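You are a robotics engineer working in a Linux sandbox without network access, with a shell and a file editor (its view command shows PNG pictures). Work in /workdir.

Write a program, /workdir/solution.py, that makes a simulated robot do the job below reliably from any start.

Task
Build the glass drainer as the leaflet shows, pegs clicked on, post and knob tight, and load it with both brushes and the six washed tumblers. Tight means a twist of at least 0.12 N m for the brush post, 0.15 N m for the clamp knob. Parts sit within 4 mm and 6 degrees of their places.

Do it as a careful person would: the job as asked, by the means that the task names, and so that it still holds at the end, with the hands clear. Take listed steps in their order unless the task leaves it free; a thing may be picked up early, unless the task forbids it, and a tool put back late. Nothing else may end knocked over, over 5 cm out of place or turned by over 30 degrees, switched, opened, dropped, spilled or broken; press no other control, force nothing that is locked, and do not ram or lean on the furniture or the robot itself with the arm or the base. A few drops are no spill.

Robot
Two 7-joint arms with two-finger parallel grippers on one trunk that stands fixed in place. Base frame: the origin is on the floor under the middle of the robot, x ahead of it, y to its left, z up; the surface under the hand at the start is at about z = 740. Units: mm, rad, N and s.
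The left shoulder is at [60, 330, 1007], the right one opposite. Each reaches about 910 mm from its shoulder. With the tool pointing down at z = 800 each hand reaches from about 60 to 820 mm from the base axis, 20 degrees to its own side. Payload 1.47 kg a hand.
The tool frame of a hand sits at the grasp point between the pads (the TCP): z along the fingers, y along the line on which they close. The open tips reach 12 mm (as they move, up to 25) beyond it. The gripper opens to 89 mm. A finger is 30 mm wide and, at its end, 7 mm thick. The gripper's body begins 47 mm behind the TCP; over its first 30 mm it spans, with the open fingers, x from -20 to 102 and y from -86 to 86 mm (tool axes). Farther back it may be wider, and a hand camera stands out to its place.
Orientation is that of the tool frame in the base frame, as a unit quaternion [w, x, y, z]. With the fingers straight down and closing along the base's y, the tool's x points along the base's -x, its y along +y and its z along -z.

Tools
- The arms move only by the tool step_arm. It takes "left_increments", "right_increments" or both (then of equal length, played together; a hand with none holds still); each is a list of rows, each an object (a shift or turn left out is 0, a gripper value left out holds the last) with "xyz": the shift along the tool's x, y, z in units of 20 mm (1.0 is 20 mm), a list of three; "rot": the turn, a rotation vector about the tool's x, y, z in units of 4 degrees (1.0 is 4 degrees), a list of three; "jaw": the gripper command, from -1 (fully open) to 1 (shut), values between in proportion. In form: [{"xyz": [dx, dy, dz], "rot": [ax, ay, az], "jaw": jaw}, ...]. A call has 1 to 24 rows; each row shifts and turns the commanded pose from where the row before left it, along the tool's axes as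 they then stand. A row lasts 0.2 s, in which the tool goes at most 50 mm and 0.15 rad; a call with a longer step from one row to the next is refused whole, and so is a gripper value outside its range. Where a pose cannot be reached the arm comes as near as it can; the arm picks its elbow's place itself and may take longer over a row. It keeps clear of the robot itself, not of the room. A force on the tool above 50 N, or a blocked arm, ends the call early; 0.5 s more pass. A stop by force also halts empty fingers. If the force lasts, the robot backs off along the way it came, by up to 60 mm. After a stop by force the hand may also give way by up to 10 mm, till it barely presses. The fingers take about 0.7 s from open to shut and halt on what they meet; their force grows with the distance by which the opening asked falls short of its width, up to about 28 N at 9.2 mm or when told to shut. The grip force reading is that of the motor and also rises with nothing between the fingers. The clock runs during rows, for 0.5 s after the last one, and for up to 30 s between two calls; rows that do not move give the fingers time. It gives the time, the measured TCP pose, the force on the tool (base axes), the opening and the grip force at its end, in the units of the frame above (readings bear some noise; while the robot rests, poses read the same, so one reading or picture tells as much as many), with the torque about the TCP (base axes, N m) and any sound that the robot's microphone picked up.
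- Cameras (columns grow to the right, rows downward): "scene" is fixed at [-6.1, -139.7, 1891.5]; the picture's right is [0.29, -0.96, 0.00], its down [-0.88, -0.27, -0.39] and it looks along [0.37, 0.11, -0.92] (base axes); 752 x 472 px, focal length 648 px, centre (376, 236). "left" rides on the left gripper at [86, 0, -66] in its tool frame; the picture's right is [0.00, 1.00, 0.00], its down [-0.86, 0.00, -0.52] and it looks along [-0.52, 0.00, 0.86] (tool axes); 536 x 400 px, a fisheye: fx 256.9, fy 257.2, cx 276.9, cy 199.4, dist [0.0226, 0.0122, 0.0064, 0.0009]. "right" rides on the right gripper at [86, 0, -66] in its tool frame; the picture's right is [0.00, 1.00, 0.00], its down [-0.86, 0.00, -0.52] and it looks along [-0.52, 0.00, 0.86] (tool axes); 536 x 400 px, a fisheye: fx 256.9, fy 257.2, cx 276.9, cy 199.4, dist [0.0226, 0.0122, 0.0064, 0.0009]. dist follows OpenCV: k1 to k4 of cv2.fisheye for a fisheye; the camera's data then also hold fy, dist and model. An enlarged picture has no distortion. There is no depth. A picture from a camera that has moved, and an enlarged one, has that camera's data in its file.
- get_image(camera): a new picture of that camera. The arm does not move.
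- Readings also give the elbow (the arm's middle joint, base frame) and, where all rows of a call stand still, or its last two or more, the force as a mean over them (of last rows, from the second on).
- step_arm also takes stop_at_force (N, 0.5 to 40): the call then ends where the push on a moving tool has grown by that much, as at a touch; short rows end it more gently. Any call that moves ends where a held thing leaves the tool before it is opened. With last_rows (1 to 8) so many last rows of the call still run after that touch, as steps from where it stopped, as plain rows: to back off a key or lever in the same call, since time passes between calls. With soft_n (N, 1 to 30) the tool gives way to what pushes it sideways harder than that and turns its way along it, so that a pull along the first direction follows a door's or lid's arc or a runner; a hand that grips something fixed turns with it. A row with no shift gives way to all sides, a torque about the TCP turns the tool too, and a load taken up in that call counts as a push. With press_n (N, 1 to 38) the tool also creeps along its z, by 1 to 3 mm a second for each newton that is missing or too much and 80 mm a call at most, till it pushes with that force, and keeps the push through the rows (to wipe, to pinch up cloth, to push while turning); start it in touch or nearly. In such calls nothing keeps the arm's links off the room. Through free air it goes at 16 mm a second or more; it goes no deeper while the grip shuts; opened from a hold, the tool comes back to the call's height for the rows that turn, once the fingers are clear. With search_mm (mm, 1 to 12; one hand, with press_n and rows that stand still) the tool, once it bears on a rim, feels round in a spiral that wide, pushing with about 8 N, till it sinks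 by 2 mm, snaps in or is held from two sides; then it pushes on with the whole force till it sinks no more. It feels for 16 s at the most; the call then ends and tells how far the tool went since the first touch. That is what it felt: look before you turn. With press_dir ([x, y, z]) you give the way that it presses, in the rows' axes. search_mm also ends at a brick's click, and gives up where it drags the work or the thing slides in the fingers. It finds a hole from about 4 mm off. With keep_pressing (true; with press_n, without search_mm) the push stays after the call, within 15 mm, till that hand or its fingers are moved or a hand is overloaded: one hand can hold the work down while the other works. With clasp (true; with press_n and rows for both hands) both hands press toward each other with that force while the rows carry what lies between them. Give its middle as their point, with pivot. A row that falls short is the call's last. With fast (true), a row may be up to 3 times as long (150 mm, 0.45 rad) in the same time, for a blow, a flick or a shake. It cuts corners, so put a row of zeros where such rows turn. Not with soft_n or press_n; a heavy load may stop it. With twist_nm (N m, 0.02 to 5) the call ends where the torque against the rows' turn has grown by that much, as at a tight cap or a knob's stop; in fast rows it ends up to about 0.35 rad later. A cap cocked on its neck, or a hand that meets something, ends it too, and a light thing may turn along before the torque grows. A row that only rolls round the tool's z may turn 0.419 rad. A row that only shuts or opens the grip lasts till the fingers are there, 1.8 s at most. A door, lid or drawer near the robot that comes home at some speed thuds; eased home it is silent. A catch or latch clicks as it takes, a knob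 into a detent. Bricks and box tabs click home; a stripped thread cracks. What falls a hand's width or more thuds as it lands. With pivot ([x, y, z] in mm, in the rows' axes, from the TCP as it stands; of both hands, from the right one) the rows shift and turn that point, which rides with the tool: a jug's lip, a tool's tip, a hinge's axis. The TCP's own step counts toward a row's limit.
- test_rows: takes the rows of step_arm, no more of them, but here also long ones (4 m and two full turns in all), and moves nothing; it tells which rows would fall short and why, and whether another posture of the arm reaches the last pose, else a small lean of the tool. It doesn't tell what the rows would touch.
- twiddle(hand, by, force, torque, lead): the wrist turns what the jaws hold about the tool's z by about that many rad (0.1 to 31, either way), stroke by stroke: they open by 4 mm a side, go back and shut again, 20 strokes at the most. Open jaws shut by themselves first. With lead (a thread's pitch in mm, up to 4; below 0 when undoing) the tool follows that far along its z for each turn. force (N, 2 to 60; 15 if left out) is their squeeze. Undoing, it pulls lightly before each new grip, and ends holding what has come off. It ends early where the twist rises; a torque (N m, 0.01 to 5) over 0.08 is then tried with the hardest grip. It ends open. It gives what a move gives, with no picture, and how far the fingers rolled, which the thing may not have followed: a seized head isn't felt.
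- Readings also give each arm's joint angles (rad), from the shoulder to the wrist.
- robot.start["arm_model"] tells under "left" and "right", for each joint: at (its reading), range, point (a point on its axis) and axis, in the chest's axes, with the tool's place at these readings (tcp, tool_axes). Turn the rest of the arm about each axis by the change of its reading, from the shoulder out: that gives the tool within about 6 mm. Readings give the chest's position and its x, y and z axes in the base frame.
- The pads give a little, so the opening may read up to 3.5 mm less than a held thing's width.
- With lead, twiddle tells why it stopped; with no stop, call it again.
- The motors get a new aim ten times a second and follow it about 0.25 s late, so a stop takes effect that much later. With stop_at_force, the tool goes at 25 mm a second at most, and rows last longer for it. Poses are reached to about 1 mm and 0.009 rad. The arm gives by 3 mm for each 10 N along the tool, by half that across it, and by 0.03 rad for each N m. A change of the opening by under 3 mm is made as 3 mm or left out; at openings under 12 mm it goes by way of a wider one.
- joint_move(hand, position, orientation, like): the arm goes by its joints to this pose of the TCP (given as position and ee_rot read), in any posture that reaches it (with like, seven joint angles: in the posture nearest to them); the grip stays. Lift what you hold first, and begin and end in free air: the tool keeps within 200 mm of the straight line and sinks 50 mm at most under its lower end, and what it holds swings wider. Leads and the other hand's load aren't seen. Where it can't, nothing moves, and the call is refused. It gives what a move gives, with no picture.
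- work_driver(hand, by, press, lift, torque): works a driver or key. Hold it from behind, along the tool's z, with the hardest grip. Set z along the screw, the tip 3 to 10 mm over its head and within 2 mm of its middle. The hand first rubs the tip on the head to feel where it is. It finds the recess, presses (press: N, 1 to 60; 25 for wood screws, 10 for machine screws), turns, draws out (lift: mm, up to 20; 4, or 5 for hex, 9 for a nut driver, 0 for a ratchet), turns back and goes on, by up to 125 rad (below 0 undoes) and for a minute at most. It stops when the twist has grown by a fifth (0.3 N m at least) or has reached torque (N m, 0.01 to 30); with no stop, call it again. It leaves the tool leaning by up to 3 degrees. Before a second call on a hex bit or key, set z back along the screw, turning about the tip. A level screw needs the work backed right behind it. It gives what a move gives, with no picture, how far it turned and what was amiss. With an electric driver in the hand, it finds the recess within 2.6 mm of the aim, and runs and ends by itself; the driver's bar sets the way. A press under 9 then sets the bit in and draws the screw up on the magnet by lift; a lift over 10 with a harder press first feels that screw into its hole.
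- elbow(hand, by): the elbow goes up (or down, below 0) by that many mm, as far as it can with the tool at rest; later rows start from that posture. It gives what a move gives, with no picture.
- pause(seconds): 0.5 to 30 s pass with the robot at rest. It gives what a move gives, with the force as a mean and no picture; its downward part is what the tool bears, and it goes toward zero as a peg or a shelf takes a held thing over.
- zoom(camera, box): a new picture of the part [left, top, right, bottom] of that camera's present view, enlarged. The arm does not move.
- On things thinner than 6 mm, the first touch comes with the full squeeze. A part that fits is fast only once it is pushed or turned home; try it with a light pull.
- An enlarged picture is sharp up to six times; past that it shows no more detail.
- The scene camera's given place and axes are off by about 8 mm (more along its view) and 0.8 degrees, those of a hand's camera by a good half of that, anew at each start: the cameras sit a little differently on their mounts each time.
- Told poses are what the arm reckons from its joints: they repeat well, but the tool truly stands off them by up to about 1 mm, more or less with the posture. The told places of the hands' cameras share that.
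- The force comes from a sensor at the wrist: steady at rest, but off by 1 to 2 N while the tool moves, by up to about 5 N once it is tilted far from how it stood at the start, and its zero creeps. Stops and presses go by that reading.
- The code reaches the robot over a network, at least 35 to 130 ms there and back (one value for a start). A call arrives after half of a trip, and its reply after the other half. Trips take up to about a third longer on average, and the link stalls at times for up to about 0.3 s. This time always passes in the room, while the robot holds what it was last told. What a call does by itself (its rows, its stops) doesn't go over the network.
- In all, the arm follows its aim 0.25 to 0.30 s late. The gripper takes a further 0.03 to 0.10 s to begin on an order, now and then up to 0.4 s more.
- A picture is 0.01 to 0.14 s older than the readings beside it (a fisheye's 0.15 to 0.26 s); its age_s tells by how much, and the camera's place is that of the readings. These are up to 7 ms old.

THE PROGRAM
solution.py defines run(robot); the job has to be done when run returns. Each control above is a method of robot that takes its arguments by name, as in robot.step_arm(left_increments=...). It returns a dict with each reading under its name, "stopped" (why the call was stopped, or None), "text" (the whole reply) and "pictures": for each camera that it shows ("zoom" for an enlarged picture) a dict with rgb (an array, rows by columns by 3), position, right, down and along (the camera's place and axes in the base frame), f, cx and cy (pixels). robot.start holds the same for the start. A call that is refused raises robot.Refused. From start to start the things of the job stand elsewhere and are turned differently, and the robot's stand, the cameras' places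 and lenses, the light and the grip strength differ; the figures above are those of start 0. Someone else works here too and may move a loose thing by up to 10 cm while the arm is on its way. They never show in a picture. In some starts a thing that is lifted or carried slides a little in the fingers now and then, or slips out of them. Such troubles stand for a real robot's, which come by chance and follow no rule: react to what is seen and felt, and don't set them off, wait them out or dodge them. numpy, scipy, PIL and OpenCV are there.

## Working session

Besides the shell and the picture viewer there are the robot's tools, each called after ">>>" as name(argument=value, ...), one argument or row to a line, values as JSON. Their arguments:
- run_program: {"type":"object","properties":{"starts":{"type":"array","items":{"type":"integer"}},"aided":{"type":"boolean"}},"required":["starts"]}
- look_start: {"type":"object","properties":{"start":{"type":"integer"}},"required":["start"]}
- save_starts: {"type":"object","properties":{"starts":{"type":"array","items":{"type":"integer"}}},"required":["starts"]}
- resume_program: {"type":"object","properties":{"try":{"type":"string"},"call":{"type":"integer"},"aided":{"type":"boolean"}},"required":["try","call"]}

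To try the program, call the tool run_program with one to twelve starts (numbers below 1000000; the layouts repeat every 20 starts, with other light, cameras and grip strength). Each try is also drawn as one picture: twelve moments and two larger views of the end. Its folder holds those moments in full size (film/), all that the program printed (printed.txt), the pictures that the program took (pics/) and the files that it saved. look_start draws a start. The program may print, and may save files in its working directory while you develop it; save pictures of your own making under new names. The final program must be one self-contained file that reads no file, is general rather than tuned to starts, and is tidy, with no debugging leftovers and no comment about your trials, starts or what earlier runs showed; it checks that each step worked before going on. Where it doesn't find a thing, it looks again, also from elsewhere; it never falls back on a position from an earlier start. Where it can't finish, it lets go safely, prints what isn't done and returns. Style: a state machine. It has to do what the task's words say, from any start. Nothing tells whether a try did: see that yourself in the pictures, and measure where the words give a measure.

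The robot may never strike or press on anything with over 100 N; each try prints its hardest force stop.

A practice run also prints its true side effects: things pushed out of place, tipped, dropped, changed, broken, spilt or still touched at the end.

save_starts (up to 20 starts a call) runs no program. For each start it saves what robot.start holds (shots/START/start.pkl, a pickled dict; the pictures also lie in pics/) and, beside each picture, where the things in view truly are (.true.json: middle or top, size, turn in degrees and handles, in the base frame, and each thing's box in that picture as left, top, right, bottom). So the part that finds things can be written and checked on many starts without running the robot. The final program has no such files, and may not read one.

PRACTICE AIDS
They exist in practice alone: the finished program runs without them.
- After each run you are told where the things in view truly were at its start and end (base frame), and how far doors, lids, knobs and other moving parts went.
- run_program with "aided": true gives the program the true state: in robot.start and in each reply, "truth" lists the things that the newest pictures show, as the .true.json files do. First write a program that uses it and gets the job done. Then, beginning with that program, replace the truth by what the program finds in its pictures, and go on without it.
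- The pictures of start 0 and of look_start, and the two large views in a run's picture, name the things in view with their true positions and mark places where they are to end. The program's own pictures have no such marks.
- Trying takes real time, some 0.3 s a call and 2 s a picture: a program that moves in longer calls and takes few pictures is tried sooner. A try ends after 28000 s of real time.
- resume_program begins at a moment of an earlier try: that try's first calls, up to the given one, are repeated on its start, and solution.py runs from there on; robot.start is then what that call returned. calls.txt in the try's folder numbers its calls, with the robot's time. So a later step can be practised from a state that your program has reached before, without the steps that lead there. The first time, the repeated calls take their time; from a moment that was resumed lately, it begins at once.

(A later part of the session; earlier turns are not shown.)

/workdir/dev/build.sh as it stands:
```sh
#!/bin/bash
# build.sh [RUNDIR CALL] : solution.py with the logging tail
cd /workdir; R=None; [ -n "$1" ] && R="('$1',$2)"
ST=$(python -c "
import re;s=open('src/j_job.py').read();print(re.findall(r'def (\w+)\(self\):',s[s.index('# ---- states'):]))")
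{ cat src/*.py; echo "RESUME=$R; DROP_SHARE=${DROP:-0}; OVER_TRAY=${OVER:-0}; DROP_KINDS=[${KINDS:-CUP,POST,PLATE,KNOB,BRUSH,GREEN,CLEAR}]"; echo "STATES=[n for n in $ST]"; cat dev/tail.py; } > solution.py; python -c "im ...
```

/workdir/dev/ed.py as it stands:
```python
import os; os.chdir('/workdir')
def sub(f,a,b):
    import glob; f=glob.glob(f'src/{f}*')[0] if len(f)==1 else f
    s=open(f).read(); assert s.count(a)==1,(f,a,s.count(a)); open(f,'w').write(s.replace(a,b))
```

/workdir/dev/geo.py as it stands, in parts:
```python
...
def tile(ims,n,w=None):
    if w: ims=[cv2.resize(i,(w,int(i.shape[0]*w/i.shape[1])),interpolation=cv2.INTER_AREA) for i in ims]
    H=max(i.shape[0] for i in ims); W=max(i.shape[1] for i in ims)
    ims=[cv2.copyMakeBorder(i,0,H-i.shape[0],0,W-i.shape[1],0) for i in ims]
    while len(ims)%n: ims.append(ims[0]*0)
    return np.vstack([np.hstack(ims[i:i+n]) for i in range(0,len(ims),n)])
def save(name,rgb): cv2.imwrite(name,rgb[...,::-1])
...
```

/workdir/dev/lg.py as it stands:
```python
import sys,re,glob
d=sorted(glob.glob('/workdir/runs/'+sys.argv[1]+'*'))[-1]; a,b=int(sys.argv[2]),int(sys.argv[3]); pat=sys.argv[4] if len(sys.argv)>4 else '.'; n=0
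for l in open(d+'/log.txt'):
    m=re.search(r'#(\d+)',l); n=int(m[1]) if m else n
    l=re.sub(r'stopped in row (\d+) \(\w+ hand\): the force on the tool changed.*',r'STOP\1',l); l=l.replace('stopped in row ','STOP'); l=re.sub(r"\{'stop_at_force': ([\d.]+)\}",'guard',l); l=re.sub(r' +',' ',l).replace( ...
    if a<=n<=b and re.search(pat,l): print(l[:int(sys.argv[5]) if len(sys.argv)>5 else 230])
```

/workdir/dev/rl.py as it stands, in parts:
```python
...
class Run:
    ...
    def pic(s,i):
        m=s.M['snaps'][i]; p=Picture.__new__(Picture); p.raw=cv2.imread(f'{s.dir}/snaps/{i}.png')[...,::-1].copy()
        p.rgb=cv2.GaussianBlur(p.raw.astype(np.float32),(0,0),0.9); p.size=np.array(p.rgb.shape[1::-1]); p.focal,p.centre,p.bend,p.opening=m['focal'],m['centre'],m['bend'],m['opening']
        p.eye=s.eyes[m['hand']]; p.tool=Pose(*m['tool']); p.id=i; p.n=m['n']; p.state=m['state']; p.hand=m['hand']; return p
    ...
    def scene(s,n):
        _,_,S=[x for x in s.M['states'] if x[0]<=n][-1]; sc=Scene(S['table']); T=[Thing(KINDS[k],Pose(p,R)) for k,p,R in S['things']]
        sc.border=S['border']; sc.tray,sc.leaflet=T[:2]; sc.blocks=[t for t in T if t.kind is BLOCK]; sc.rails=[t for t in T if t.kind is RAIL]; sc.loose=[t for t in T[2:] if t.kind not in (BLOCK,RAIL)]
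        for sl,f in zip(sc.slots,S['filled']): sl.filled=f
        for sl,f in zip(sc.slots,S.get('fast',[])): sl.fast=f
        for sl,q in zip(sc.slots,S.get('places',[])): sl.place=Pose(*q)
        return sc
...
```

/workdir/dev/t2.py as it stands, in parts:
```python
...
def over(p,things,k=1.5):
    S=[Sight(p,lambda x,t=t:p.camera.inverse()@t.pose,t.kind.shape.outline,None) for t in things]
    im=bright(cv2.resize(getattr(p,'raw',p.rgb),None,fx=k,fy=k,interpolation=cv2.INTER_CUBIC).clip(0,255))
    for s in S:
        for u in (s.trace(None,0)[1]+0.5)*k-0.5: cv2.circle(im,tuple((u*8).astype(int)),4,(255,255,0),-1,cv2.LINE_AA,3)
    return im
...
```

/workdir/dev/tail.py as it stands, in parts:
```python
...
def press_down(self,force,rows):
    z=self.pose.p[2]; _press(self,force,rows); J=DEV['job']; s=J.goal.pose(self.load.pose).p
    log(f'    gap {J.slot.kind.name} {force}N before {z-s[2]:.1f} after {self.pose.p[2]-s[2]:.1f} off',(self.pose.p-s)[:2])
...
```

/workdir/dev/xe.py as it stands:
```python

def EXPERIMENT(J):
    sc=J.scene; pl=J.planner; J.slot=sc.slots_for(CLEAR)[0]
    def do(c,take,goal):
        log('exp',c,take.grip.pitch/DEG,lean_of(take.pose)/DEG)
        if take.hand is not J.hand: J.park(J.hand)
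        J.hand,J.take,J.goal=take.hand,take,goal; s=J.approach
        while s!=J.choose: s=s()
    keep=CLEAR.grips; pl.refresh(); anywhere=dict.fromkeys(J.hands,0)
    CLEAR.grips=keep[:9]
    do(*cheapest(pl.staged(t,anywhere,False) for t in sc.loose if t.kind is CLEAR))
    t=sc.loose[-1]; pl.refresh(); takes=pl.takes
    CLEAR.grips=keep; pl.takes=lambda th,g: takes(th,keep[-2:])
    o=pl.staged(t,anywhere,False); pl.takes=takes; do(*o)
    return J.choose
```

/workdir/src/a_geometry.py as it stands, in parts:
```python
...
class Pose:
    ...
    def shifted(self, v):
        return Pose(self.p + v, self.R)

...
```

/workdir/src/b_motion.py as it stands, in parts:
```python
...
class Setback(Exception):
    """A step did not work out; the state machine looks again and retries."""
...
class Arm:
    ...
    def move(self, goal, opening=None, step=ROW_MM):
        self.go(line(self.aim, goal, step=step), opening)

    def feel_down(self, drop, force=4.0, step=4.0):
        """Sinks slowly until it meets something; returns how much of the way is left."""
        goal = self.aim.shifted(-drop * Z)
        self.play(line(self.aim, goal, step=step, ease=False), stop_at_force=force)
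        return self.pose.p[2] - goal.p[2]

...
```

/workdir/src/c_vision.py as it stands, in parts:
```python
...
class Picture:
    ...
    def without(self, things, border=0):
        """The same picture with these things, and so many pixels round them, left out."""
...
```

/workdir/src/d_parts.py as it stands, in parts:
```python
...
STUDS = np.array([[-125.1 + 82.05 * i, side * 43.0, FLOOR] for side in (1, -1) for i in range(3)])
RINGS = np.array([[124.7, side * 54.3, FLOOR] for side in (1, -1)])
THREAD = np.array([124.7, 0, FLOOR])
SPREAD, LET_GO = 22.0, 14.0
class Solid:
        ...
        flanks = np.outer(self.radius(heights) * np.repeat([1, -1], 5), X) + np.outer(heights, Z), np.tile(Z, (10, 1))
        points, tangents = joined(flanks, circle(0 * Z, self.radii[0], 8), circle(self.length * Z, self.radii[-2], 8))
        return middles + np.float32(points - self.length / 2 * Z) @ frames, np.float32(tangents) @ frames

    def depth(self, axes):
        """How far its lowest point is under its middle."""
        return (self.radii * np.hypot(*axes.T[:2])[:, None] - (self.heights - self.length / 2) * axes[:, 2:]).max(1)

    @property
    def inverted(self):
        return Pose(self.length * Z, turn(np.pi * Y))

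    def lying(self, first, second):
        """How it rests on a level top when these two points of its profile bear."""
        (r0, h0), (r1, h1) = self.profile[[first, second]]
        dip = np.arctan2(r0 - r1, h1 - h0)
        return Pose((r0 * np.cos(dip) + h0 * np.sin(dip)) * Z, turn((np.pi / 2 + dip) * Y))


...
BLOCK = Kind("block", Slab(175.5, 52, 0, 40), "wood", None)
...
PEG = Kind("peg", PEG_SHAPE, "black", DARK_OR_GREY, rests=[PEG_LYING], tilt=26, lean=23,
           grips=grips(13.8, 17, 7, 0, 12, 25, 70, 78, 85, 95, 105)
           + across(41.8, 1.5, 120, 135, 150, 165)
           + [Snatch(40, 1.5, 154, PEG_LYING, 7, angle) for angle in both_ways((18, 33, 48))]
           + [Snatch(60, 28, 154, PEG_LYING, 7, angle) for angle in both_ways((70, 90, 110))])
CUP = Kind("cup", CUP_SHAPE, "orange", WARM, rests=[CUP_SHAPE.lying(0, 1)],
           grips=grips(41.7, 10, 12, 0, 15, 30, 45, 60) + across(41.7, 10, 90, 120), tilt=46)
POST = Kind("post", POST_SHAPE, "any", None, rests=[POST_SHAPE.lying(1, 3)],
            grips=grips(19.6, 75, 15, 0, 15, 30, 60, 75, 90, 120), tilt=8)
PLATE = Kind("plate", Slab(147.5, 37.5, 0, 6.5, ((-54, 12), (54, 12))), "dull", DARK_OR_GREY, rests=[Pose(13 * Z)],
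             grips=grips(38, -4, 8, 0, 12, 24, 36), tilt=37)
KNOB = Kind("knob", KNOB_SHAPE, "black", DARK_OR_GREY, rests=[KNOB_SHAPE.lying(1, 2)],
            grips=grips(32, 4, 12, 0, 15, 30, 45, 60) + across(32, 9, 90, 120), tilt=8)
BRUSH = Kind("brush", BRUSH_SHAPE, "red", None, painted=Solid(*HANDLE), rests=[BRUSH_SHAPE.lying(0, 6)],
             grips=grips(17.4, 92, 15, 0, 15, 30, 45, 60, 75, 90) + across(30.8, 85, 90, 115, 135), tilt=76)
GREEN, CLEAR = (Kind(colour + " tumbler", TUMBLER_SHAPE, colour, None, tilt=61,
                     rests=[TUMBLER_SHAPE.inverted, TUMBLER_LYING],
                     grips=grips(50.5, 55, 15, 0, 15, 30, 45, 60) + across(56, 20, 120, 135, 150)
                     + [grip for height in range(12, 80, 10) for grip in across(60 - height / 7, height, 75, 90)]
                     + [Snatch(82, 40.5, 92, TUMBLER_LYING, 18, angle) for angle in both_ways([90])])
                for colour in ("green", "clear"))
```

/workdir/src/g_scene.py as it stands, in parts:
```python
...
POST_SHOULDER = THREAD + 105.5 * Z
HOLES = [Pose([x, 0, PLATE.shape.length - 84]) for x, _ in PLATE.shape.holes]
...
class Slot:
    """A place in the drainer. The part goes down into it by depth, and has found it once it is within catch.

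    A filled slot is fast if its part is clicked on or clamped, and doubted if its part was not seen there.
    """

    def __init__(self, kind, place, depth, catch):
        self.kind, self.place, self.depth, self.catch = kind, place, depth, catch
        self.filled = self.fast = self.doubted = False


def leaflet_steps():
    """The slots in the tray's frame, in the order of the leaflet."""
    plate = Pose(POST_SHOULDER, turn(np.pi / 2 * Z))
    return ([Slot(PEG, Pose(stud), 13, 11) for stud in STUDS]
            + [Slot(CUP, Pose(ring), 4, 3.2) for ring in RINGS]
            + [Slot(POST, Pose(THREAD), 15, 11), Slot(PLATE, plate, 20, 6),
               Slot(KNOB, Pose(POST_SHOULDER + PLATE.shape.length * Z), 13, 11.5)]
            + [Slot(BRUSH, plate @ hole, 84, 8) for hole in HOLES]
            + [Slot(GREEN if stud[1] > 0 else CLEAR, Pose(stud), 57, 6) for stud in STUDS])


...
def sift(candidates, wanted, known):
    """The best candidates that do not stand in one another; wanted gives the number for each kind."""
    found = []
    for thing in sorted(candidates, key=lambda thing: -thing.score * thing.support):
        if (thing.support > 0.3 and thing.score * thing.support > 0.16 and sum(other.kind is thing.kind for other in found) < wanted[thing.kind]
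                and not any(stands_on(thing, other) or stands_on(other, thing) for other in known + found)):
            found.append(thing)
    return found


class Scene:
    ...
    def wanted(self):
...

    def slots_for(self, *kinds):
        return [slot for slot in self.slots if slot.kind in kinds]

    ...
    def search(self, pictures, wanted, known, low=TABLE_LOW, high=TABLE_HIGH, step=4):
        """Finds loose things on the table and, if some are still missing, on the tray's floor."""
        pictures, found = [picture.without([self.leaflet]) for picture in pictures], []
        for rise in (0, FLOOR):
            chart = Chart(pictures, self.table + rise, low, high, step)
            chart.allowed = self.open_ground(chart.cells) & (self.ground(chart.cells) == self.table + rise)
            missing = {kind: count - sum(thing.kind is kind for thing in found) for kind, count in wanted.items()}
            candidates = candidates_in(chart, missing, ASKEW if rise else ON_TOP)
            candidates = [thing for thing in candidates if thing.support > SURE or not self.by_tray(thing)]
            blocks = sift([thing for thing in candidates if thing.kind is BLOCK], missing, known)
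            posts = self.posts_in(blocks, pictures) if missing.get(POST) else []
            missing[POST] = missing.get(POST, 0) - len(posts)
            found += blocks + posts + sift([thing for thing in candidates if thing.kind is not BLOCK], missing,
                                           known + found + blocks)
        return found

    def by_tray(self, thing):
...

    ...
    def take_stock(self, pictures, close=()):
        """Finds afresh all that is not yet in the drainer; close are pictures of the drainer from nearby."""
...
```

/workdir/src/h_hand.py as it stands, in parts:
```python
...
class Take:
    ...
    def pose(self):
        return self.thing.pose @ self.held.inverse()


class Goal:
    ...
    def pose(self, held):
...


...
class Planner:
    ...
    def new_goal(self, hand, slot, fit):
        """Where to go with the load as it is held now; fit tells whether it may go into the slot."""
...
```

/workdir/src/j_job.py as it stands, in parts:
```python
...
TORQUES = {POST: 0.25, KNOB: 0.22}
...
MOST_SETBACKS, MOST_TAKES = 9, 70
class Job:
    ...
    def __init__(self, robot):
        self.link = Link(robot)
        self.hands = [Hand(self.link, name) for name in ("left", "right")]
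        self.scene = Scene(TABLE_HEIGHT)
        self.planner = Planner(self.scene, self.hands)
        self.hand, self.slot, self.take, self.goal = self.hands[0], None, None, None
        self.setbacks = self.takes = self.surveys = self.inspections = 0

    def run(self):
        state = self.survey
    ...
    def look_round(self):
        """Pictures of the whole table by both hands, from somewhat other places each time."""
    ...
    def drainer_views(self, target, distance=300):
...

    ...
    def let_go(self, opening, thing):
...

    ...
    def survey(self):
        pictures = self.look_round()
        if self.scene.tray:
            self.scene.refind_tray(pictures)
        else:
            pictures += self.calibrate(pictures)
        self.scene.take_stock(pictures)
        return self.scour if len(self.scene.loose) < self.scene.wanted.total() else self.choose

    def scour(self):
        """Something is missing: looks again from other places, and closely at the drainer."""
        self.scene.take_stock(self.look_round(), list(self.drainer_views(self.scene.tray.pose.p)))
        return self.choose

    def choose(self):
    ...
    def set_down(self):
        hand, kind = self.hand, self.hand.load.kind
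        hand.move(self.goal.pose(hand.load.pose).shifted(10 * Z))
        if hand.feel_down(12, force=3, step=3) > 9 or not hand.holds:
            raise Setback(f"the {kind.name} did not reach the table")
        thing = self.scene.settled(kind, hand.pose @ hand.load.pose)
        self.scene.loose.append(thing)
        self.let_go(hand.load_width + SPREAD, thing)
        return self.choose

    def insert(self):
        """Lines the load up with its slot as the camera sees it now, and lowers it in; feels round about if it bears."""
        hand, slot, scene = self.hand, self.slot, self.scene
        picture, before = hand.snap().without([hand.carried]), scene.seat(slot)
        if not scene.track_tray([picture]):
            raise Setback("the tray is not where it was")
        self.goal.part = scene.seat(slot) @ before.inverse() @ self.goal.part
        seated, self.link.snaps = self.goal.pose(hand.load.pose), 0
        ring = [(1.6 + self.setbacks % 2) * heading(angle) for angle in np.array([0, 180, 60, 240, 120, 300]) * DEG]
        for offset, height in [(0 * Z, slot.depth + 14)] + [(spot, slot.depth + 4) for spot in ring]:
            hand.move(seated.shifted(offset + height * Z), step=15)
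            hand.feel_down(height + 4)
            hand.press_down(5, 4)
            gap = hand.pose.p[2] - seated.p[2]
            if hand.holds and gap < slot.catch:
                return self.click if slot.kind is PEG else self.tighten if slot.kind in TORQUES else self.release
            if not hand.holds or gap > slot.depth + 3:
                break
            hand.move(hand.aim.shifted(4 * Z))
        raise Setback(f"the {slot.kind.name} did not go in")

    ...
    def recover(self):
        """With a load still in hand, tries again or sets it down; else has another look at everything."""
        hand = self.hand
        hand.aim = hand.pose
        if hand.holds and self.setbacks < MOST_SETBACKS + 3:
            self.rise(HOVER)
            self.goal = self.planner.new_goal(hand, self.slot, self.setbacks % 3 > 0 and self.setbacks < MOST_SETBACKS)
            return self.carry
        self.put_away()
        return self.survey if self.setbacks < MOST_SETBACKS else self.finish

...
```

>>> resume_program(
  try="026_start42",
  call=529,
)

```text
start 42: the program ran to its end; ended at 1649 s after 300 calls; force stops 0; side effects: none; picture: runs/035_start42/film.png
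truly, at the start (base frame, mm): 
truly, at the end (base frame, mm): drainer base middle [481.0, 36.0, 751.0], turned -87.0 degrees; washed tumbler middle [526.0, -2.0, 793.0], turned 4.0 degrees; washed tumbler middle [523.0, 81.0, 793.0], turned -87.0 degrees; washed tumbler middle [518.0, 161.0, 793.0], turned -32.0 degrees; washed tumbler middle [402.0, 88.0, 784.0], turned -41.0 degrees; washed tumbler middle [445.0, 316.0, 781.0], turned -75.0 degrees; washed tumbler middle [386.0, 513.0, 767.0], turned -82.0 degrees; brush arm middle [488.0, -89.0, 861.0], turned -87.0 degrees; drip cup middle [541.0, -86.0, 763.0], turned 114.0 degrees; glass brush middle [541.0, -87.0, 842.0], turned -31.0 degrees; drip cup middle [432.0, -92.0, 763.0], turned -19.0 degrees; glass brush middle [434.0, -90.0, 842.0], turned -27.0 degrees; draining peg middle [424.0, 119.0, 770.0], turned -7.0 degrees; draining peg middle [436.0, 77.0, 781.0], turned -47.0 degrees; draining peg middle [440.0, -5.0, 781.0], turned -10.0 degrees; brush post middle [487.0, -89.0, 814.0], turned -72.0 degrees
#537 TEST DROP clear tumbler at [479. 539. 915.]
#537 setback in survey: test drop
#565 TEST DROP green tumbler at [519. 163. 928.]
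#565 setback in carry: test drop
#647 TEST DROP clear tumbler at [432. 159. 932.]
#647 setback in carry: test drop
#705 setback in insert: the clear tumbler did not go in
#709 the clear tumbler has slid in the fingers
#741 setback in insert: the clear tumbler did not go in
#787 setback in insert: the clear tumbler did not go in
#820 setback in insert: the clear tumbler did not go in
#829 not done: 3 x clear tumbler
calls 829 sim 1649 real 1153
```

```bash
cd /workdir; python dev/lg.py 035 640 830 "==|!!|>>|found|plan|gap|fit" 170 | cut -c1-200 | head -120
```

```text
 fit 19 clear tumbler pic30 e10 sup 0.58 tool-d [-1.2 -1.8 0.] mid [-1.2 -1.8 0.] rot [-0. 0. 2.2] at [605. 373.3 740.]
== pick #642 t1366 real356 clear tumbler
== carry #645 t1371 real364 clear tumbler
>> TEST DROP clear tumbler at [432. 159. 932.]
!! setback test drop
>> setback in carry: test drop
== recover #647 t1376 real375 clear tumbler
== survey #648 t1378 real376 clear tumbler
 fit 20 tray pic31 e3 sup 0.78 tool-d [1.3 -0.6 -0.3] mid [1.3 -0.6 -0.3] rot [-0. 0. 0.1] at [482.1 36.3 740.4]
 found cle_(423,523,769):0.71/0.68 cle(583,507,740):0.58/0.70 cle_(549,123,831):0.50/0.57 blo(434,-275,740):0.88/0.82
== choose #667 t1400 real425 clear tumbler
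 plan left pitch 0 [583.2 506.7 740.] -> [433.8 159.5 751.2] slot
== approach #667 t1400 real426 clear tumbler
 fit 21 clear tumbler pic39 e10 sup 0.54 tool-d [1.8 -2. -0.] mid [1.8 -2. -0.] rot [-0. 0.1 -13.3] at [584.5 509.1 740.]
== pick #670 t1412 real439 clear tumbler
== carry #673 t1418 real447 clear tumbler
 fit 22 clear tumbler pic40 e3 sup 0.89 tool-d [-0.8 0.3 2.6] mid [-0. 0.1 2.6] rot [-0.4 -1.1 -0.] at [433.4 159.2 829.5]
== insert #676 t1423 real463 clear tumbler
 fit 23 tray pic41 e3 sup 0.82 tool-d [-1.1 1.2 -0.1] mid [-1.1 1.2 -0.1] rot [-0. -0. -0.1] at [480.6 35.7 740.1]
 gap clear tumbler 5N before 37.4 after 37.3 off [0.9 -0.3]
 gap clear tumbler 5N before 37.4 after 37.4 off [2.5 -0.]
 gap clear tumbler 5N before 36.9 after 30.4 off [-3.3 0.5]
 gap clear tumbler 5N before 38.1 after 37.9 off [2.8 2.6]
 gap clear tumbler 5N before 54.3 after 53.0 off [-1.8 -1.3]
 gap clear tumbler 5N before 34.5 after 25.8 off [-2.8 1.5]
 gap clear tumbler 5N before 25.8 after 25.1 off [1.5 -2.7]
!! setback the clear tumbler did not go in
>> setback in insert: the clear tumbler did not go in
== recover #705 t1464 real597 clear tumbler
== carry #706 t1466 real602 clear tumbler
 fit 24 clear tumbler pic42 e3 sup 0.78 tool-d [7.3 2.3 -1.4] mid [-1.4 1.2 -0.6] rot [-1.6 12.2 0.2] at [437.2 153.7 834.9]
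>> the clear tumbler has slid in the fingers
== carry #709 t1468 real611 clear tumbler
 fit 25 clear tumbler pic43 e3 sup 0.89 tool-d [2. -1. -1.] mid [2.1 -0.6 -1.] rot [0.5 -0.1 -0.] at [435.6 158.1 833.1]
== insert #712 t1472 real620 clear tumbler
 fit 26 tray pic44 e3 sup 0.77 tool-d [-0.1 -0.1 0.] mid [-0.1 -0.1 0.] rot [-0. -0. -0.] at [480.5 35.9 740.]
 gap clear tumbler 5N before 39.6 after 38.7 off [1. -1.]
 gap clear tumbler 5N before 39.4 after 39.1 off [1.1 0.1]
 gap clear tumbler 5N before 39.3 after 39.0 off [-1.3 0.]
 gap clear tumbler 5N before 39.3 after 39.0 off [0.5 1.3]
 gap clear tumbler 5N before 38.9 after 38.5 off [-0.6 -1.3]
 gap clear tumbler 5N before 38.7 after 38.5 off [-1.5 1.7]
 gap clear tumbler 5N before 38.8 after 38.4 off [1.3 -1.8]
!! setback the clear tumbler did not go in
>> setback in insert: the clear tumbler did not go in
== recover #741 t1512 real764 clear tumbler
== carry #742 t1513 real768 clear tumbler
 fit 27 clear tumbler pic45 e3 sup 0.77 tool-d [3.5 1.1 -0.9] mid [1. 0.5 -0.3] rot [-0.8 3.7 0.2] at [448.5 314.2 767.3]
== set_down #745 t1519 real782 clear tumbler
== choose #749 t1524 real794 clear tumbler
 plan left pitch 0 [445.8 315.1 740.] -> [432. 158.9 750.8] slot
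== approach #749 t1524 real795 clear tumbler
 fit 28 clear tumbler pic46 e10 sup 0.66 tool-d [0.2 -1.3 -0.] mid [0.2 -1.3 -0.] rot [-0. 0.1 -7.3] at [446. 316.4 740.]
== pick #752 t1530 real804 clear tumbler
== carry #755 t1536 real813 clear tumbler
 fit 29 clear tumbler pic47 e3 sup 0.87 tool-d [-0.5 0.6 1.] mid [1.4 0.3 1.1] rot [-0.4 -2.8 -0.] at [431.6 158.4 830.8]
== insert #758 t1540 real826 clear tumbler
 fit 30 tray pic48 e3 sup 0.73 tool-d [-0.1 0.3 -0.1] mid [-0.1 0.3 -0.1] rot [0. 0. 0.] at [480.3 35.7 740.1]
 gap clear tumbler 5N before 38.2 after 38.2 off [1. -0.2]
 gap clear tumbler 5N before 38.4 after 38.2 off [2.6 0.9]
 gap clear tumbler 5N before 38.3 after 38.2 off [-2.8 -0.]
 gap clear tumbler 5N before 38.8 after 38.7 off [1.8 2.9]
 gap clear tumbler 5N before 38.7 after 32.8 off [-2.8 -2.1]
 gap clear tumbler 5N before 28.3 after 27.1 off [-0.5 1.2]
 gap clear tumbler 5N before 27.7 after 26.5 off [1.6 -1.6]
!! setback the clear tumbler did not go in
>> setback in insert: the clear tumbler did not go in
== recover #787 t1582 real977 clear tumbler
== carry #788 t1583 real981 clear tumbler
 fit 31 clear tumbler pic49 e3 sup 0.85 tool-d [2.1 0.4 -0.4] mid [1.1 0.2 -0.4] rot [-0.3 1.3 -0.] at [433.7 157.8 833.9]
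== insert #791 t1586 real988 clear tumbler
 fit 32 tray pic50 e3 sup 0.68 tool-d [0.4 -0.3 -0.1] mid [0.4 -0.3 -0.1] rot [-0. 0. 0.] at [480.8 35.8 740.1]
 gap clear tumbler 5N before 27.3 after 25.7 off [0.9 -1.4]
 gap clear tumbler 5N before 26.4 after 25.7 off [0.8 -0.4]
 gap clear tumbler 5N before 25.8 after 25.4 off [-2.1 0.4]
 gap clear tumbler 5N before 25.9 after 25.5 off [1.4 0.8]
 gap clear tumbler 5N before 25.4 after 25.4 off [-2.3 -1.3]
 gap clear tumbler 5N before 25.5 after 25.2 off [-0.4 0.6]
 gap clear tumbler 5N before 25.4 after 25.1 off [0.2 -1.2]
!! setback the clear tumbler did not go in
>> setback in insert: the clear tumbler did not go in
== recover #820 t1632 real1124 clear tumbler
== carry #821 t1633 real1126 clear tumbler
 fit 33 clear tumbler pic51 e3 sup 0.92 tool-d [-2.3 0.5 -0.9] mid [-2.6 0.3 -0.9] rot [-0.4 0.4 0.] at [441.8 314.6 766.3]
== set_down #824 t1639 real1141 clear tumbler
== choose #828 t1645 real1150 clear tumbler
 plan left pitch 0 [446. 316.4 740.] -> [445. 315. 740.4] table
== finish #828 t1645 real1150 clear tumbler
>> not done: 3 x clear tumbler
```

View /workdir/runs/035_start42/film.png

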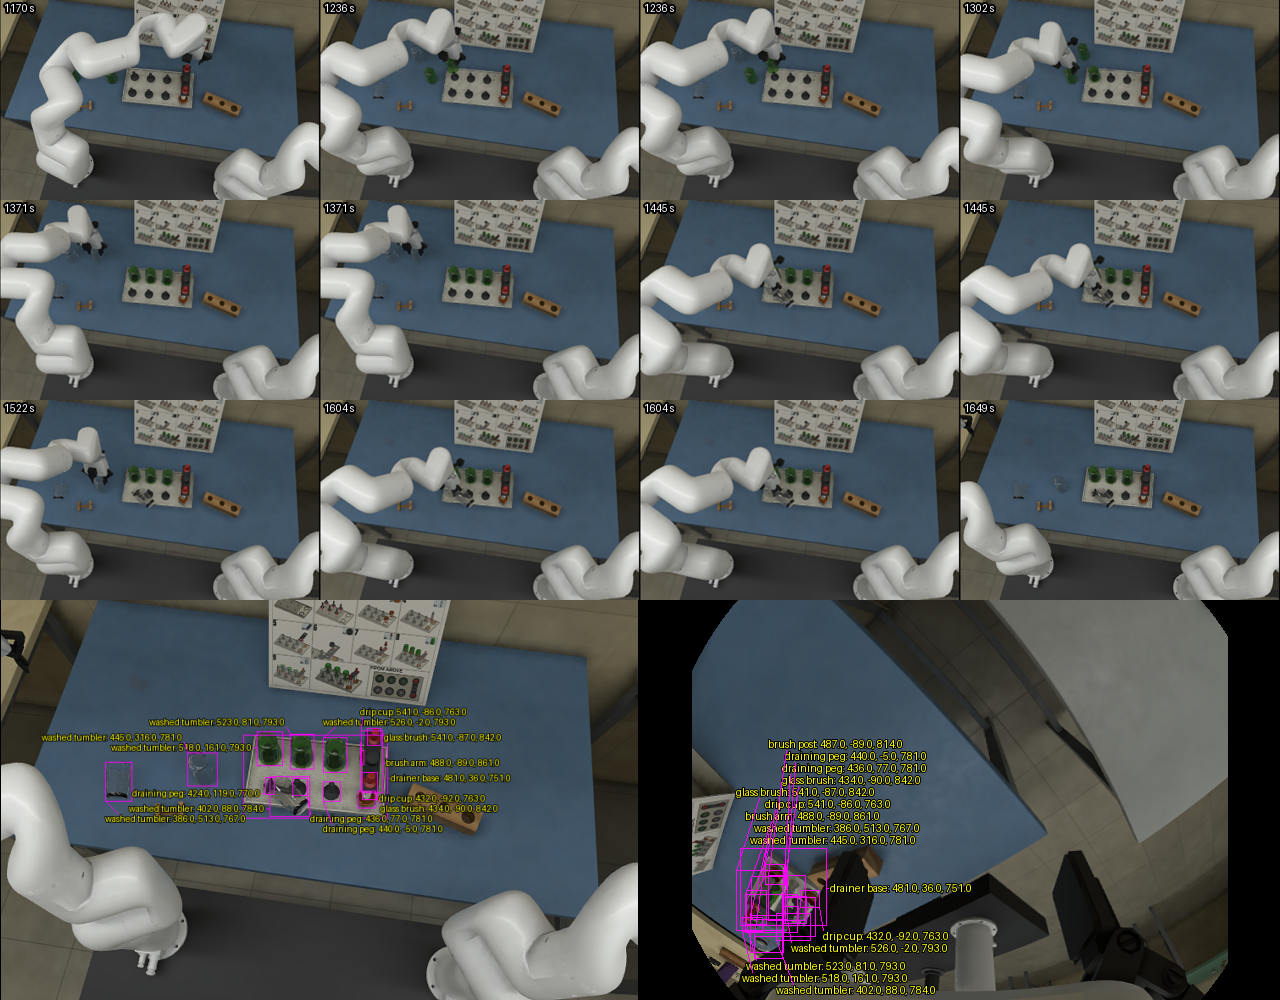

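```bash
cd /workdir/dev; rm -f ../tmp/*.png; python - <<'E'
from rl import *
R=Run('035'); sc=R.scene(667)
ims=[over(R.pic(i),sc.loose,1.25)[:440,60:620] for i in (31,33,41,44)]
save('/workdir/tmp/a.png',tile(ims,2))
E
```

```text
(no output)
```

View /workdir/tmp/a.png

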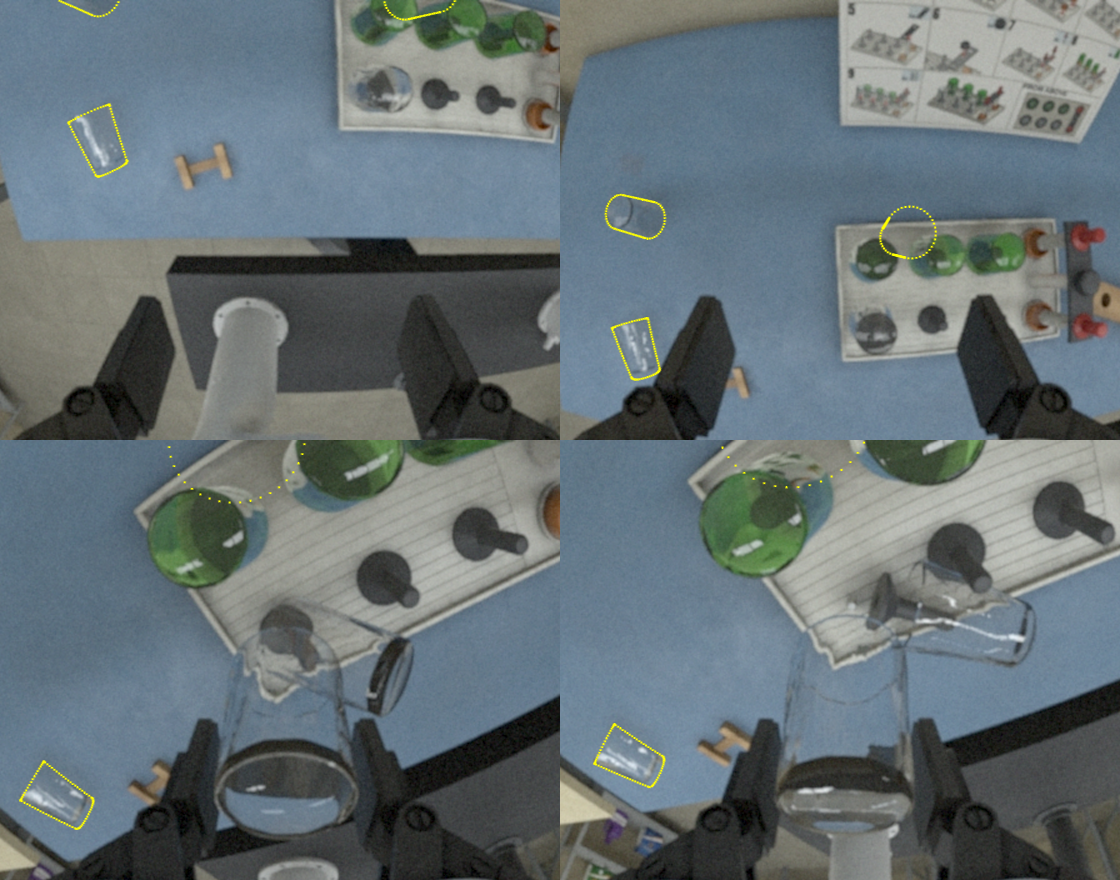

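```bash
cd /workdir/dev; python - <<'E'
from ed import sub
sub('g','''    """A place in the drainer. The part goes down into it by depth, and has found it once it is within catch.

    A filled slot is fast if its part is clicked on or clamped, and doubted if its part was not seen there.
    """

    def __init__(self, kind, place, depth, catch):
        self.kind, self.place, self.depth, self.catch = kind, place, depth, catch
''','''    """A place in the drainer.

    The part goes down into it by depth. It has found the slot if it bears no higher than catch, and has just missed it
    if it bears no higher than lip. A filled slot is fast if its part is clicked on or clamped, and doubted if its part
    was not seen there.
    """

    def __init__(self, kind, place, depth, catch, lip):
        self.kind, self.place, self.depth, self.catch, self.lip = kind, place, depth, catch, lip
''')
sub('g','''    return ([Slot(PEG, Pose(stud), 13, 11) for stud in STUDS]
            + [Slot(CUP, Pose(ring), 4, 3.2) for ring in RINGS]
            + [Slot(POST, Pose(THREAD), 15, 11), Slot(PLATE, plate, 20, 6),
               Slot(KNOB, Pose(POST_SHOULDER + PLATE.shape.length * Z), 13, 11.5)]
            + [Slot(BRUSH, plate @ hole, 84, 8) for hole in HOLES]
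            + [Slot(GREEN if stud[1] > 0 else CLEAR, Pose(stud), 57, 6) for stud in STUDS])''','''    return ([Slot(PEG, Pose(stud), 13, 11, 17) for stud in STUDS]
            + [Slot(CUP, Pose(ring), 4, 3.2, 8) for ring in RINGS]
            + [Slot(POST, Pose(THREAD), 15, 11, 19), Slot(PLATE, plate, 20, 6, 24),
               Slot(KNOB, Pose(POST_SHOULDER + PLATE.shape.length * Z), 13, 11.5, 17)]
            + [Slot(BRUSH, plate @ hole, 84, 8, 88) for hole in HOLES]
            + [Slot(GREEN if stud[1] > 0 else CLEAR, Pose(stud), 57, 6, 12) for stud in STUDS])''')
sub('g','''        """Finds loose things on the table and, if some are still missing, on the tray's floor."""
        pictures, found = [picture.without([self.leaflet]) for picture in pictures], []
''','''        """Finds loose things on the table and then, as far as their colour sets them off, on the tray's floor."""
        pictures, found = [picture.without([self.leaflet] + self.fitted) for picture in pictures], []
''')
sub('g','''            missing = {kind: count - sum(thing.kind is kind for thing in found) for kind, count in wanted.items()}
''','''            missing = {kind: count - sum(thing.kind is kind for thing in found) for kind, count in wanted.items()
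                       if not rise or kind not in (BLOCK, POST, CLEAR)}
''')
sub('g','''        if (thing.support > 0.3 and thing.score * thing.support > 0.16 and sum(other.kind is thing.kind for other in found) < wanted[thing.kind]
''','''        if (thing.support > 0.3 and thing.score * thing.support > 0.16
                and sum(other.kind is thing.kind for other in found) < wanted[thing.kind]
''')
sub('j','''        self.setbacks = self.takes = self.surveys = self.inspections = 0
''','''        self.setbacks = self.takes = self.surveys = self.inspections = 0
        self.puzzled = False
''')
sub('j','''        self.scene.take_stock(pictures)
        return self.scour if len(self.scene.loose) < self.scene.wanted.total() else self.choose

    def scour(self):
        """Something is missing: looks again from other places, and closely at the drainer."""
        self.scene.take_stock(self.look_round(), list(self.drainer_views(self.scene.tray.pose.p)))
''','''        self.scene.take_stock(pictures)
        return self.scour if self.puzzled or not self.scene.tidy else self.choose

    def scour(self):
        """Something is missing or in the way: looks again from other places, and closely at the drainer."""
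        self.scene.take_stock(self.look_round(), list(self.drainer_views(self.scene.tray.pose.p)))
        self.puzzled = False
''')
sub('g','''    def slots_for(self''','''    @property
    def tidy(self):
        """Whether all the parts that are still wanted have been found, and well away from the tray."""
        return sum(not self.by_tray(thing) for thing in self.loose) == sum(self.wanted.values())

    def slots_for(self''')
sub('j','''        self.let_go(hand.load_width + SPREAD, thing)
        return self.choose
''','''        self.let_go(hand.load_width + SPREAD, thing)
        return self.survey if self.puzzled else self.choose
''')
sub('j','''            hand.feel_down(height + 4)
            hand.press_down(5, 4)
            gap = hand.pose.p[2] - seated.p[2]
            if hand.holds and gap < slot.catch:
                return self.click if slot.kind is PEG else self.tighten if slot.kind in TORQUES else self.release
            if not hand.holds or gap > slot.depth + 3:
                break
            hand.move(hand.aim.shifted(4 * Z))
''','''            self.puzzled = hand.feel_down(height + 4) - 4 > slot.lip
            if self.puzzled:
                raise Setback(f"something is in the way of the {slot.kind.name}")
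            hand.press_down(5, 4)
            if not hand.holds:
                break
            if hand.pose.p[2] - seated.p[2] < slot.catch:
                return self.click if slot.kind is PEG else self.tighten if slot.kind in TORQUES else self.release
            hand.move(hand.aim.shifted(4 * Z))
''')
sub('j','''            self.goal = self.planner.new_goal(hand, self.slot, self.setbacks % 3 > 0 and self.setbacks < MOST_SETBACKS)
''','''            self.puzzled |= self.setbacks % 3 == 0 or self.setbacks >= MOST_SETBACKS
            self.goal = self.planner.new_goal(hand, self.slot, not self.puzzled)
''')
E
cd ..; grep -h "gap" runs/02[2-9]*/log.txt runs/03[0-4]*/log.txt | grep "5N" | awk '{k=$2; for(i=1;i<=NF;i++){if($i=="before")b=$(i+1); if($i=="after")a=$(i+1)}; print k,b,a}' | sort | awk '{n[$1]++; s[$1]=s[$1]" "$2"/"$3} END{for(k in n) print k,n[k],s[k]}' | cut -c1-700
```

```text
plate 5  1.7/1.7 1.8/1.7 2.0/1.9 2.0/1.9 2.7/2.7
clear 20  -0.2/-0.3 0.5/0.5 0.9/0.9 1.0/1.0 1.0/1.0 1.1/1.0 1.1/1.1 1.2/1.1 1.2/1.2 1.3/0.5 1.5/1.4 1.5/1.4 13.0/12.0 13.2/12.4 13.3/12.1 14.2/13.6 14.6/13.6 17.9/14.4 17.9/14.7 9.8/1.7
knob 19  10.1/10.1 10.1/10.1 10.2/10.3 10.3/10.3 10.3/10.3 10.3/10.3 10.4/10.4 10.6/10.6 12.6/10.3 12.6/10.4 13.0/10.3 13.0/12.7 13.4/12.9 13.7/13.6 13.8/13.7 14.0/13.8 14.1/14.0 9.6/9.6 9.7/9.7
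cup 10  0.9/0.8 1.5/1.4 1.6/1.6 1.9/1.8 1.9/1.8 1.9/1.8 2.0/1.8 2.0/2.0 2.2/2.1 2.3/2.3
peg 37  10.0/8.4 10.0/8.6 10.1/8.3 10.1/9.0 10.2/8.3 10.4/8.2 10.4/8.6 10.4/8.7 10.4/8.7 10.4/8.8 10.5/8.6 11.3/9.3 13.5/9.3 16.6/12.5 35.4/34.8 7.6/8.2 8.6/8.1 9.0/8.0 9.0/8.4 9.1/7.9 9.1/8.0 9.1/8.4 9.2/8.6 9.2/8.7 9.3/8.3 9.3/8.7 9.4/8.5 9.4/8.6 9.5/7.5 9.5/7.9 9.5/7.9 9.5/8.8 9.6/8.5 9.6/8.6 9.8/7.7 9.8/8.8 9.9/8.3
brush 11  1.7/1.5 1.9/1.8 2.1/2.0 2.5/2.4 2.6/2.5 2.9/2.8 3.0/2.7 3.0/2.9 3.1/3.0 3.2/3.0 3.7/3.6
post 5  5.6/5.6 5.6/5.6 5.8/5.8 5.9/5.9 9.0/9.0
green 17  0.5/0.5 0.7/0.7 0.8/0.9 1.0/0.9 1.0/1.0 1.0/1.0 1.0/1.0 1.1/1.0 1.1/1.0 1.1/1.1 1.3/1.3 1.5/1.4 1.5/1.4 1.5/1.5 1.7/1.6 1.8/1.8 2.3/2.3
```

```bash
cd /workdir/dev; python - <<'E'
from ed import sub
sub('g','13, 11, 17)','13, 11, 20)'); sub('g','4, 3.2, 8)','4, 3.2, 10)'); sub('g','15, 11, 19)','15, 11, 22)'); sub('g','20, 6, 24)','20, 6, 26)'); sub('g','13, 11.5, 17)','13, 11.5, 20)'); sub('g','84, 8, 88)','84, 8, 90)'); sub('g','57, 6, 12)','57, 6, 14)')
sub('dev/xe.py',"    keep=CLEAR.grips;","    D=DROPS[:]; DROPS.clear(); keep=CLEAR.grips;")
sub('dev/xe.py',"    return J.choose","    DROPS[:]=D; return J.choose")
E
cd ..; DROP=1 OVER=1 KINDS=GREEN,CLEAR,CLEAR,CLEAR bash dev/build.sh 026_start42 529; cat dev/xe.py >> solution.py; echo "MOST_SETBACKS=5" >> solution.py
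```

```text
(no output)
```

>>> resume_program(
  try="026_start42",
  call=529,
)

```text
start 42: the program ran to its end; ended at 1762 s after 342 calls; force stops 0; side effects: none; picture: runs/036_start42/film.png
truly, at the start (base frame, mm): 
truly, at the end (base frame, mm): drainer base middle [481.0, 36.0, 751.0], turned -87.0 degrees; washed tumbler middle [522.0, 81.0, 793.0], turned -112.0 degrees; washed tumbler middle [519.0, 162.0, 793.0], turned -52.0 degrees; washed tumbler middle [527.0, -2.0, 793.0], turned -95.0 degrees; washed tumbler middle [432.0, 159.0, 793.0], turned -46.0 degrees; washed tumbler middle [436.0, 76.0, 793.0], turned -101.0 degrees; washed tumbler middle [440.0, -6.0, 793.0], turned 47.0 degrees; brush arm middle [488.0, -89.0, 861.0], turned -87.0 degrees; drip cup middle [541.0, -86.0, 763.0], turned 114.0 degrees; glass brush middle [541.0, -87.0, 842.0], turned -31.0 degrees; drip cup middle [432.0, -92.0, 763.0], turned -18.0 degrees; glass brush middle [434.0, -90.0, 842.0], turned -27.0 degrees; draining peg middle [440.0, -5.0, 781.0], turned -10.0 degrees; brush post middle [487.0, -89.0, 814.0], turned -72.0 degrees; clamp knob middle [487.0, -89.0, 875.0], turned -96.0 degrees; arm rest middle [335.0, 376.0, 746.0], turned -77.0 degrees
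#553 the clear tumbler has slid in the fingers
#568 TEST DROP green tumbler at [510. 220. 933.]
#568 setback in carry: test drop
#645 setback in carry: the left arm did not get there: stopped in row 8 (left hand): the held thing left the tool; the commanded pose is now the measured one
#691 TEST DROP clear tumbler at [490. 230. 933.]
#691 setback in carry: test drop
#737 TEST DROP clear tumbler at [436.  76. 928.]
#737 setback in carry: test drop
#813 TEST DROP clear tumbler at [387. 555. 809.]
#813 setback in carry: test drop
#871 done
calls 871 sim 1762 real 1039
```

```bash
cd /workdir; python dev/lg.py 036 529 566 "exp|==|!!|>>|found|plan|fit" 170 | cut -c1-190 | head -30;  python dev/lg.py 036 566 900 "== s[uc]|!!|found|plan" 170 | cut -c1-220
```

```text
== approach #529 t0 real7 clear tumbler
 fit 0 clear tumbler pic0 e10 sup 0.70 tool-d [0.8 0.1 1.3] mid [0.8 0.1 1.3] rot [-15.6 0. 9.1] at [479.7 532.8 740.]
== pick #532 t1183 real20 clear tumbler
== carry #535 t1189 real27 clear tumbler
 fit 1 clear tumbler pic1 e3 sup 0.95 tool-d [-1.2 0.2 1.6] mid [-1.1 -0.4 1.8] rot [-0.5 -0.3 -0.6] at [389.6 557.7 793.5]
== set_down #539 t1199 real48 clear tumbler
exp 201.4159707335406 92.0 2.12102200645372
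== approach #543 t1205 real56 clear tumbler
 fit 2 clear tumbler pic2 e10 sup 0.80 tool-d [3.5 -1. -0.1] mid [3. -1. -0.1] rot [-0. 0. -0.8] at [392.8 559.1 769.3]
== pick #547 t1213 real67 clear tumbler
== carry #550 t1219 real75 clear tumbler
 fit 3 clear tumbler pic3 e3 sup 0.23 tool-d [2.4 0.2 3.2] mid [2.4 0.2 3.1] rot [0. 0.3 -0.1] at [368.2 530.4 789.7]
 fit 4 clear tumbler pic3 e9 sup 0.61 tool-d [8.2 0. 10.9] mid [8.7 0.1 11.2] rot [-0.5 3.2 0.4] at [372.3 534. 781.8]
>> the clear tumbler has slid in the fingers
== carry #553 t1224 real87 clear tumbler
 fit 5 clear tumbler pic4 e3 sup 0.56 tool-d [4.5 0.3 -3.2] mid [4.9 0.3 -3.] rot [-0.4 2.7 0.3] at [306.3 538.1 798.6]
== set_down #556 t1232 real101 clear tumbler
== choose #560 t1237 real109 clear tumbler
 plan left pitch 0 [474.7 466.8 740.] -> [518.2 163.3 750.7] slot
== approach #560 t1237 real109 green tumbler
 fit 6 green tumbler pic5 e10 sup 0.79 tool-d [0.1 -0.1 -0.] mid [0.1 -0.1 -0.] rot [-0. 0. -7.8] at [474.7 467. 740.]
== pick #563 t1244 real124 green tumbler
== carry #566 t1250 real132 green tumbler
!! setback test drop
== survey #569 t1256 real142 green tumbler
 found gre_(655,-4,769):0.67/0.80 gre(642,241,740):0.64/0.80 gre(500,277,740):0.64/0.79 cle_(326,509,769):0.61/0.60 cle(583,506,740):0.57/0.59 cle(606,372,740):0.59/0.52 
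 plan left pitch 0 [499.6 277.1 740.] -> [519.5 163. 751.5] slot
 plan left pitch 0 [642. 241. 740.] -> [521.8 81. 751.] slot
 plan left pitch -90 [655.4 -4.1 769.3] -> [487.1 460. 768.5] table
 plan left pitch -45 [486.8 460.9 769.3] -> [525.7 -1.3 750.9] slot
!! setback the left arm did not get there: STOP8 (left hand): the held thing left the tool; the commanded pose is now the measured one
== survey #646 t1386 real393 green tumbler
 found gre(481,424,740):0.64/0.91 cle_(326,510,769):0.62/0.64 cle(584,506,740):0.57/0.61 cle(605,371,740):0.58/0.48 blo(434,-276,740):0.88/0.77
 plan left pitch 0 [481.1 423.8 740.] -> [526.5 -1.2 751.2] slot
 plan left pitch 0 [605.5 370.8 740.] -> [432.3 158.9 750.9] slot
!! setback test drop
== survey #692 t1460 real523 clear tumbler
 found cle(584,506,740):0.58/0.68 cle_(326,510,769):0.61/0.63 cle(507,253,740):0.62/0.60 blo(434,-276,740):0.90/0.85
 plan left pitch 0 [506.9 252.7 740.] -> [433.8 159.3 751.3] slot
 plan left pitch 0 [584.5 506.3 740.] -> [435.9 76.8 750.9] slot
!! setback test drop
== survey #738 t1534 real661 clear tumbler
 found cle_(326,509,769):0.61/0.57 blo(434,-275,740):0.90/0.79
== scour #757 t1558 real706 clear tumbler
 found cle_(327,509,769):0.62/0.70 cle(438,76,751):1.00/0.79 blo(434,-275,740):0.87/0.67
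 plan left pitch 0 [437.6 76.4 751.1] -> [436.1 76.6 750.8] slot
 plan left pitch 60 [326.9 508.8 769.3] -> [340. 560. 740.] table
!! setback test drop
== survey #814 t1667 real896 clear tumbler
 found cle_(356,490,769):0.63/0.64 blo(434,-275,740):0.90/0.80
 plan left pitch 60 [356.2 490.1 769.3] -> [410. 490. 740.] table
 plan left pitch 0 [409.9 490. 740.] -> [440.8 -4.4 751.4] slot
```

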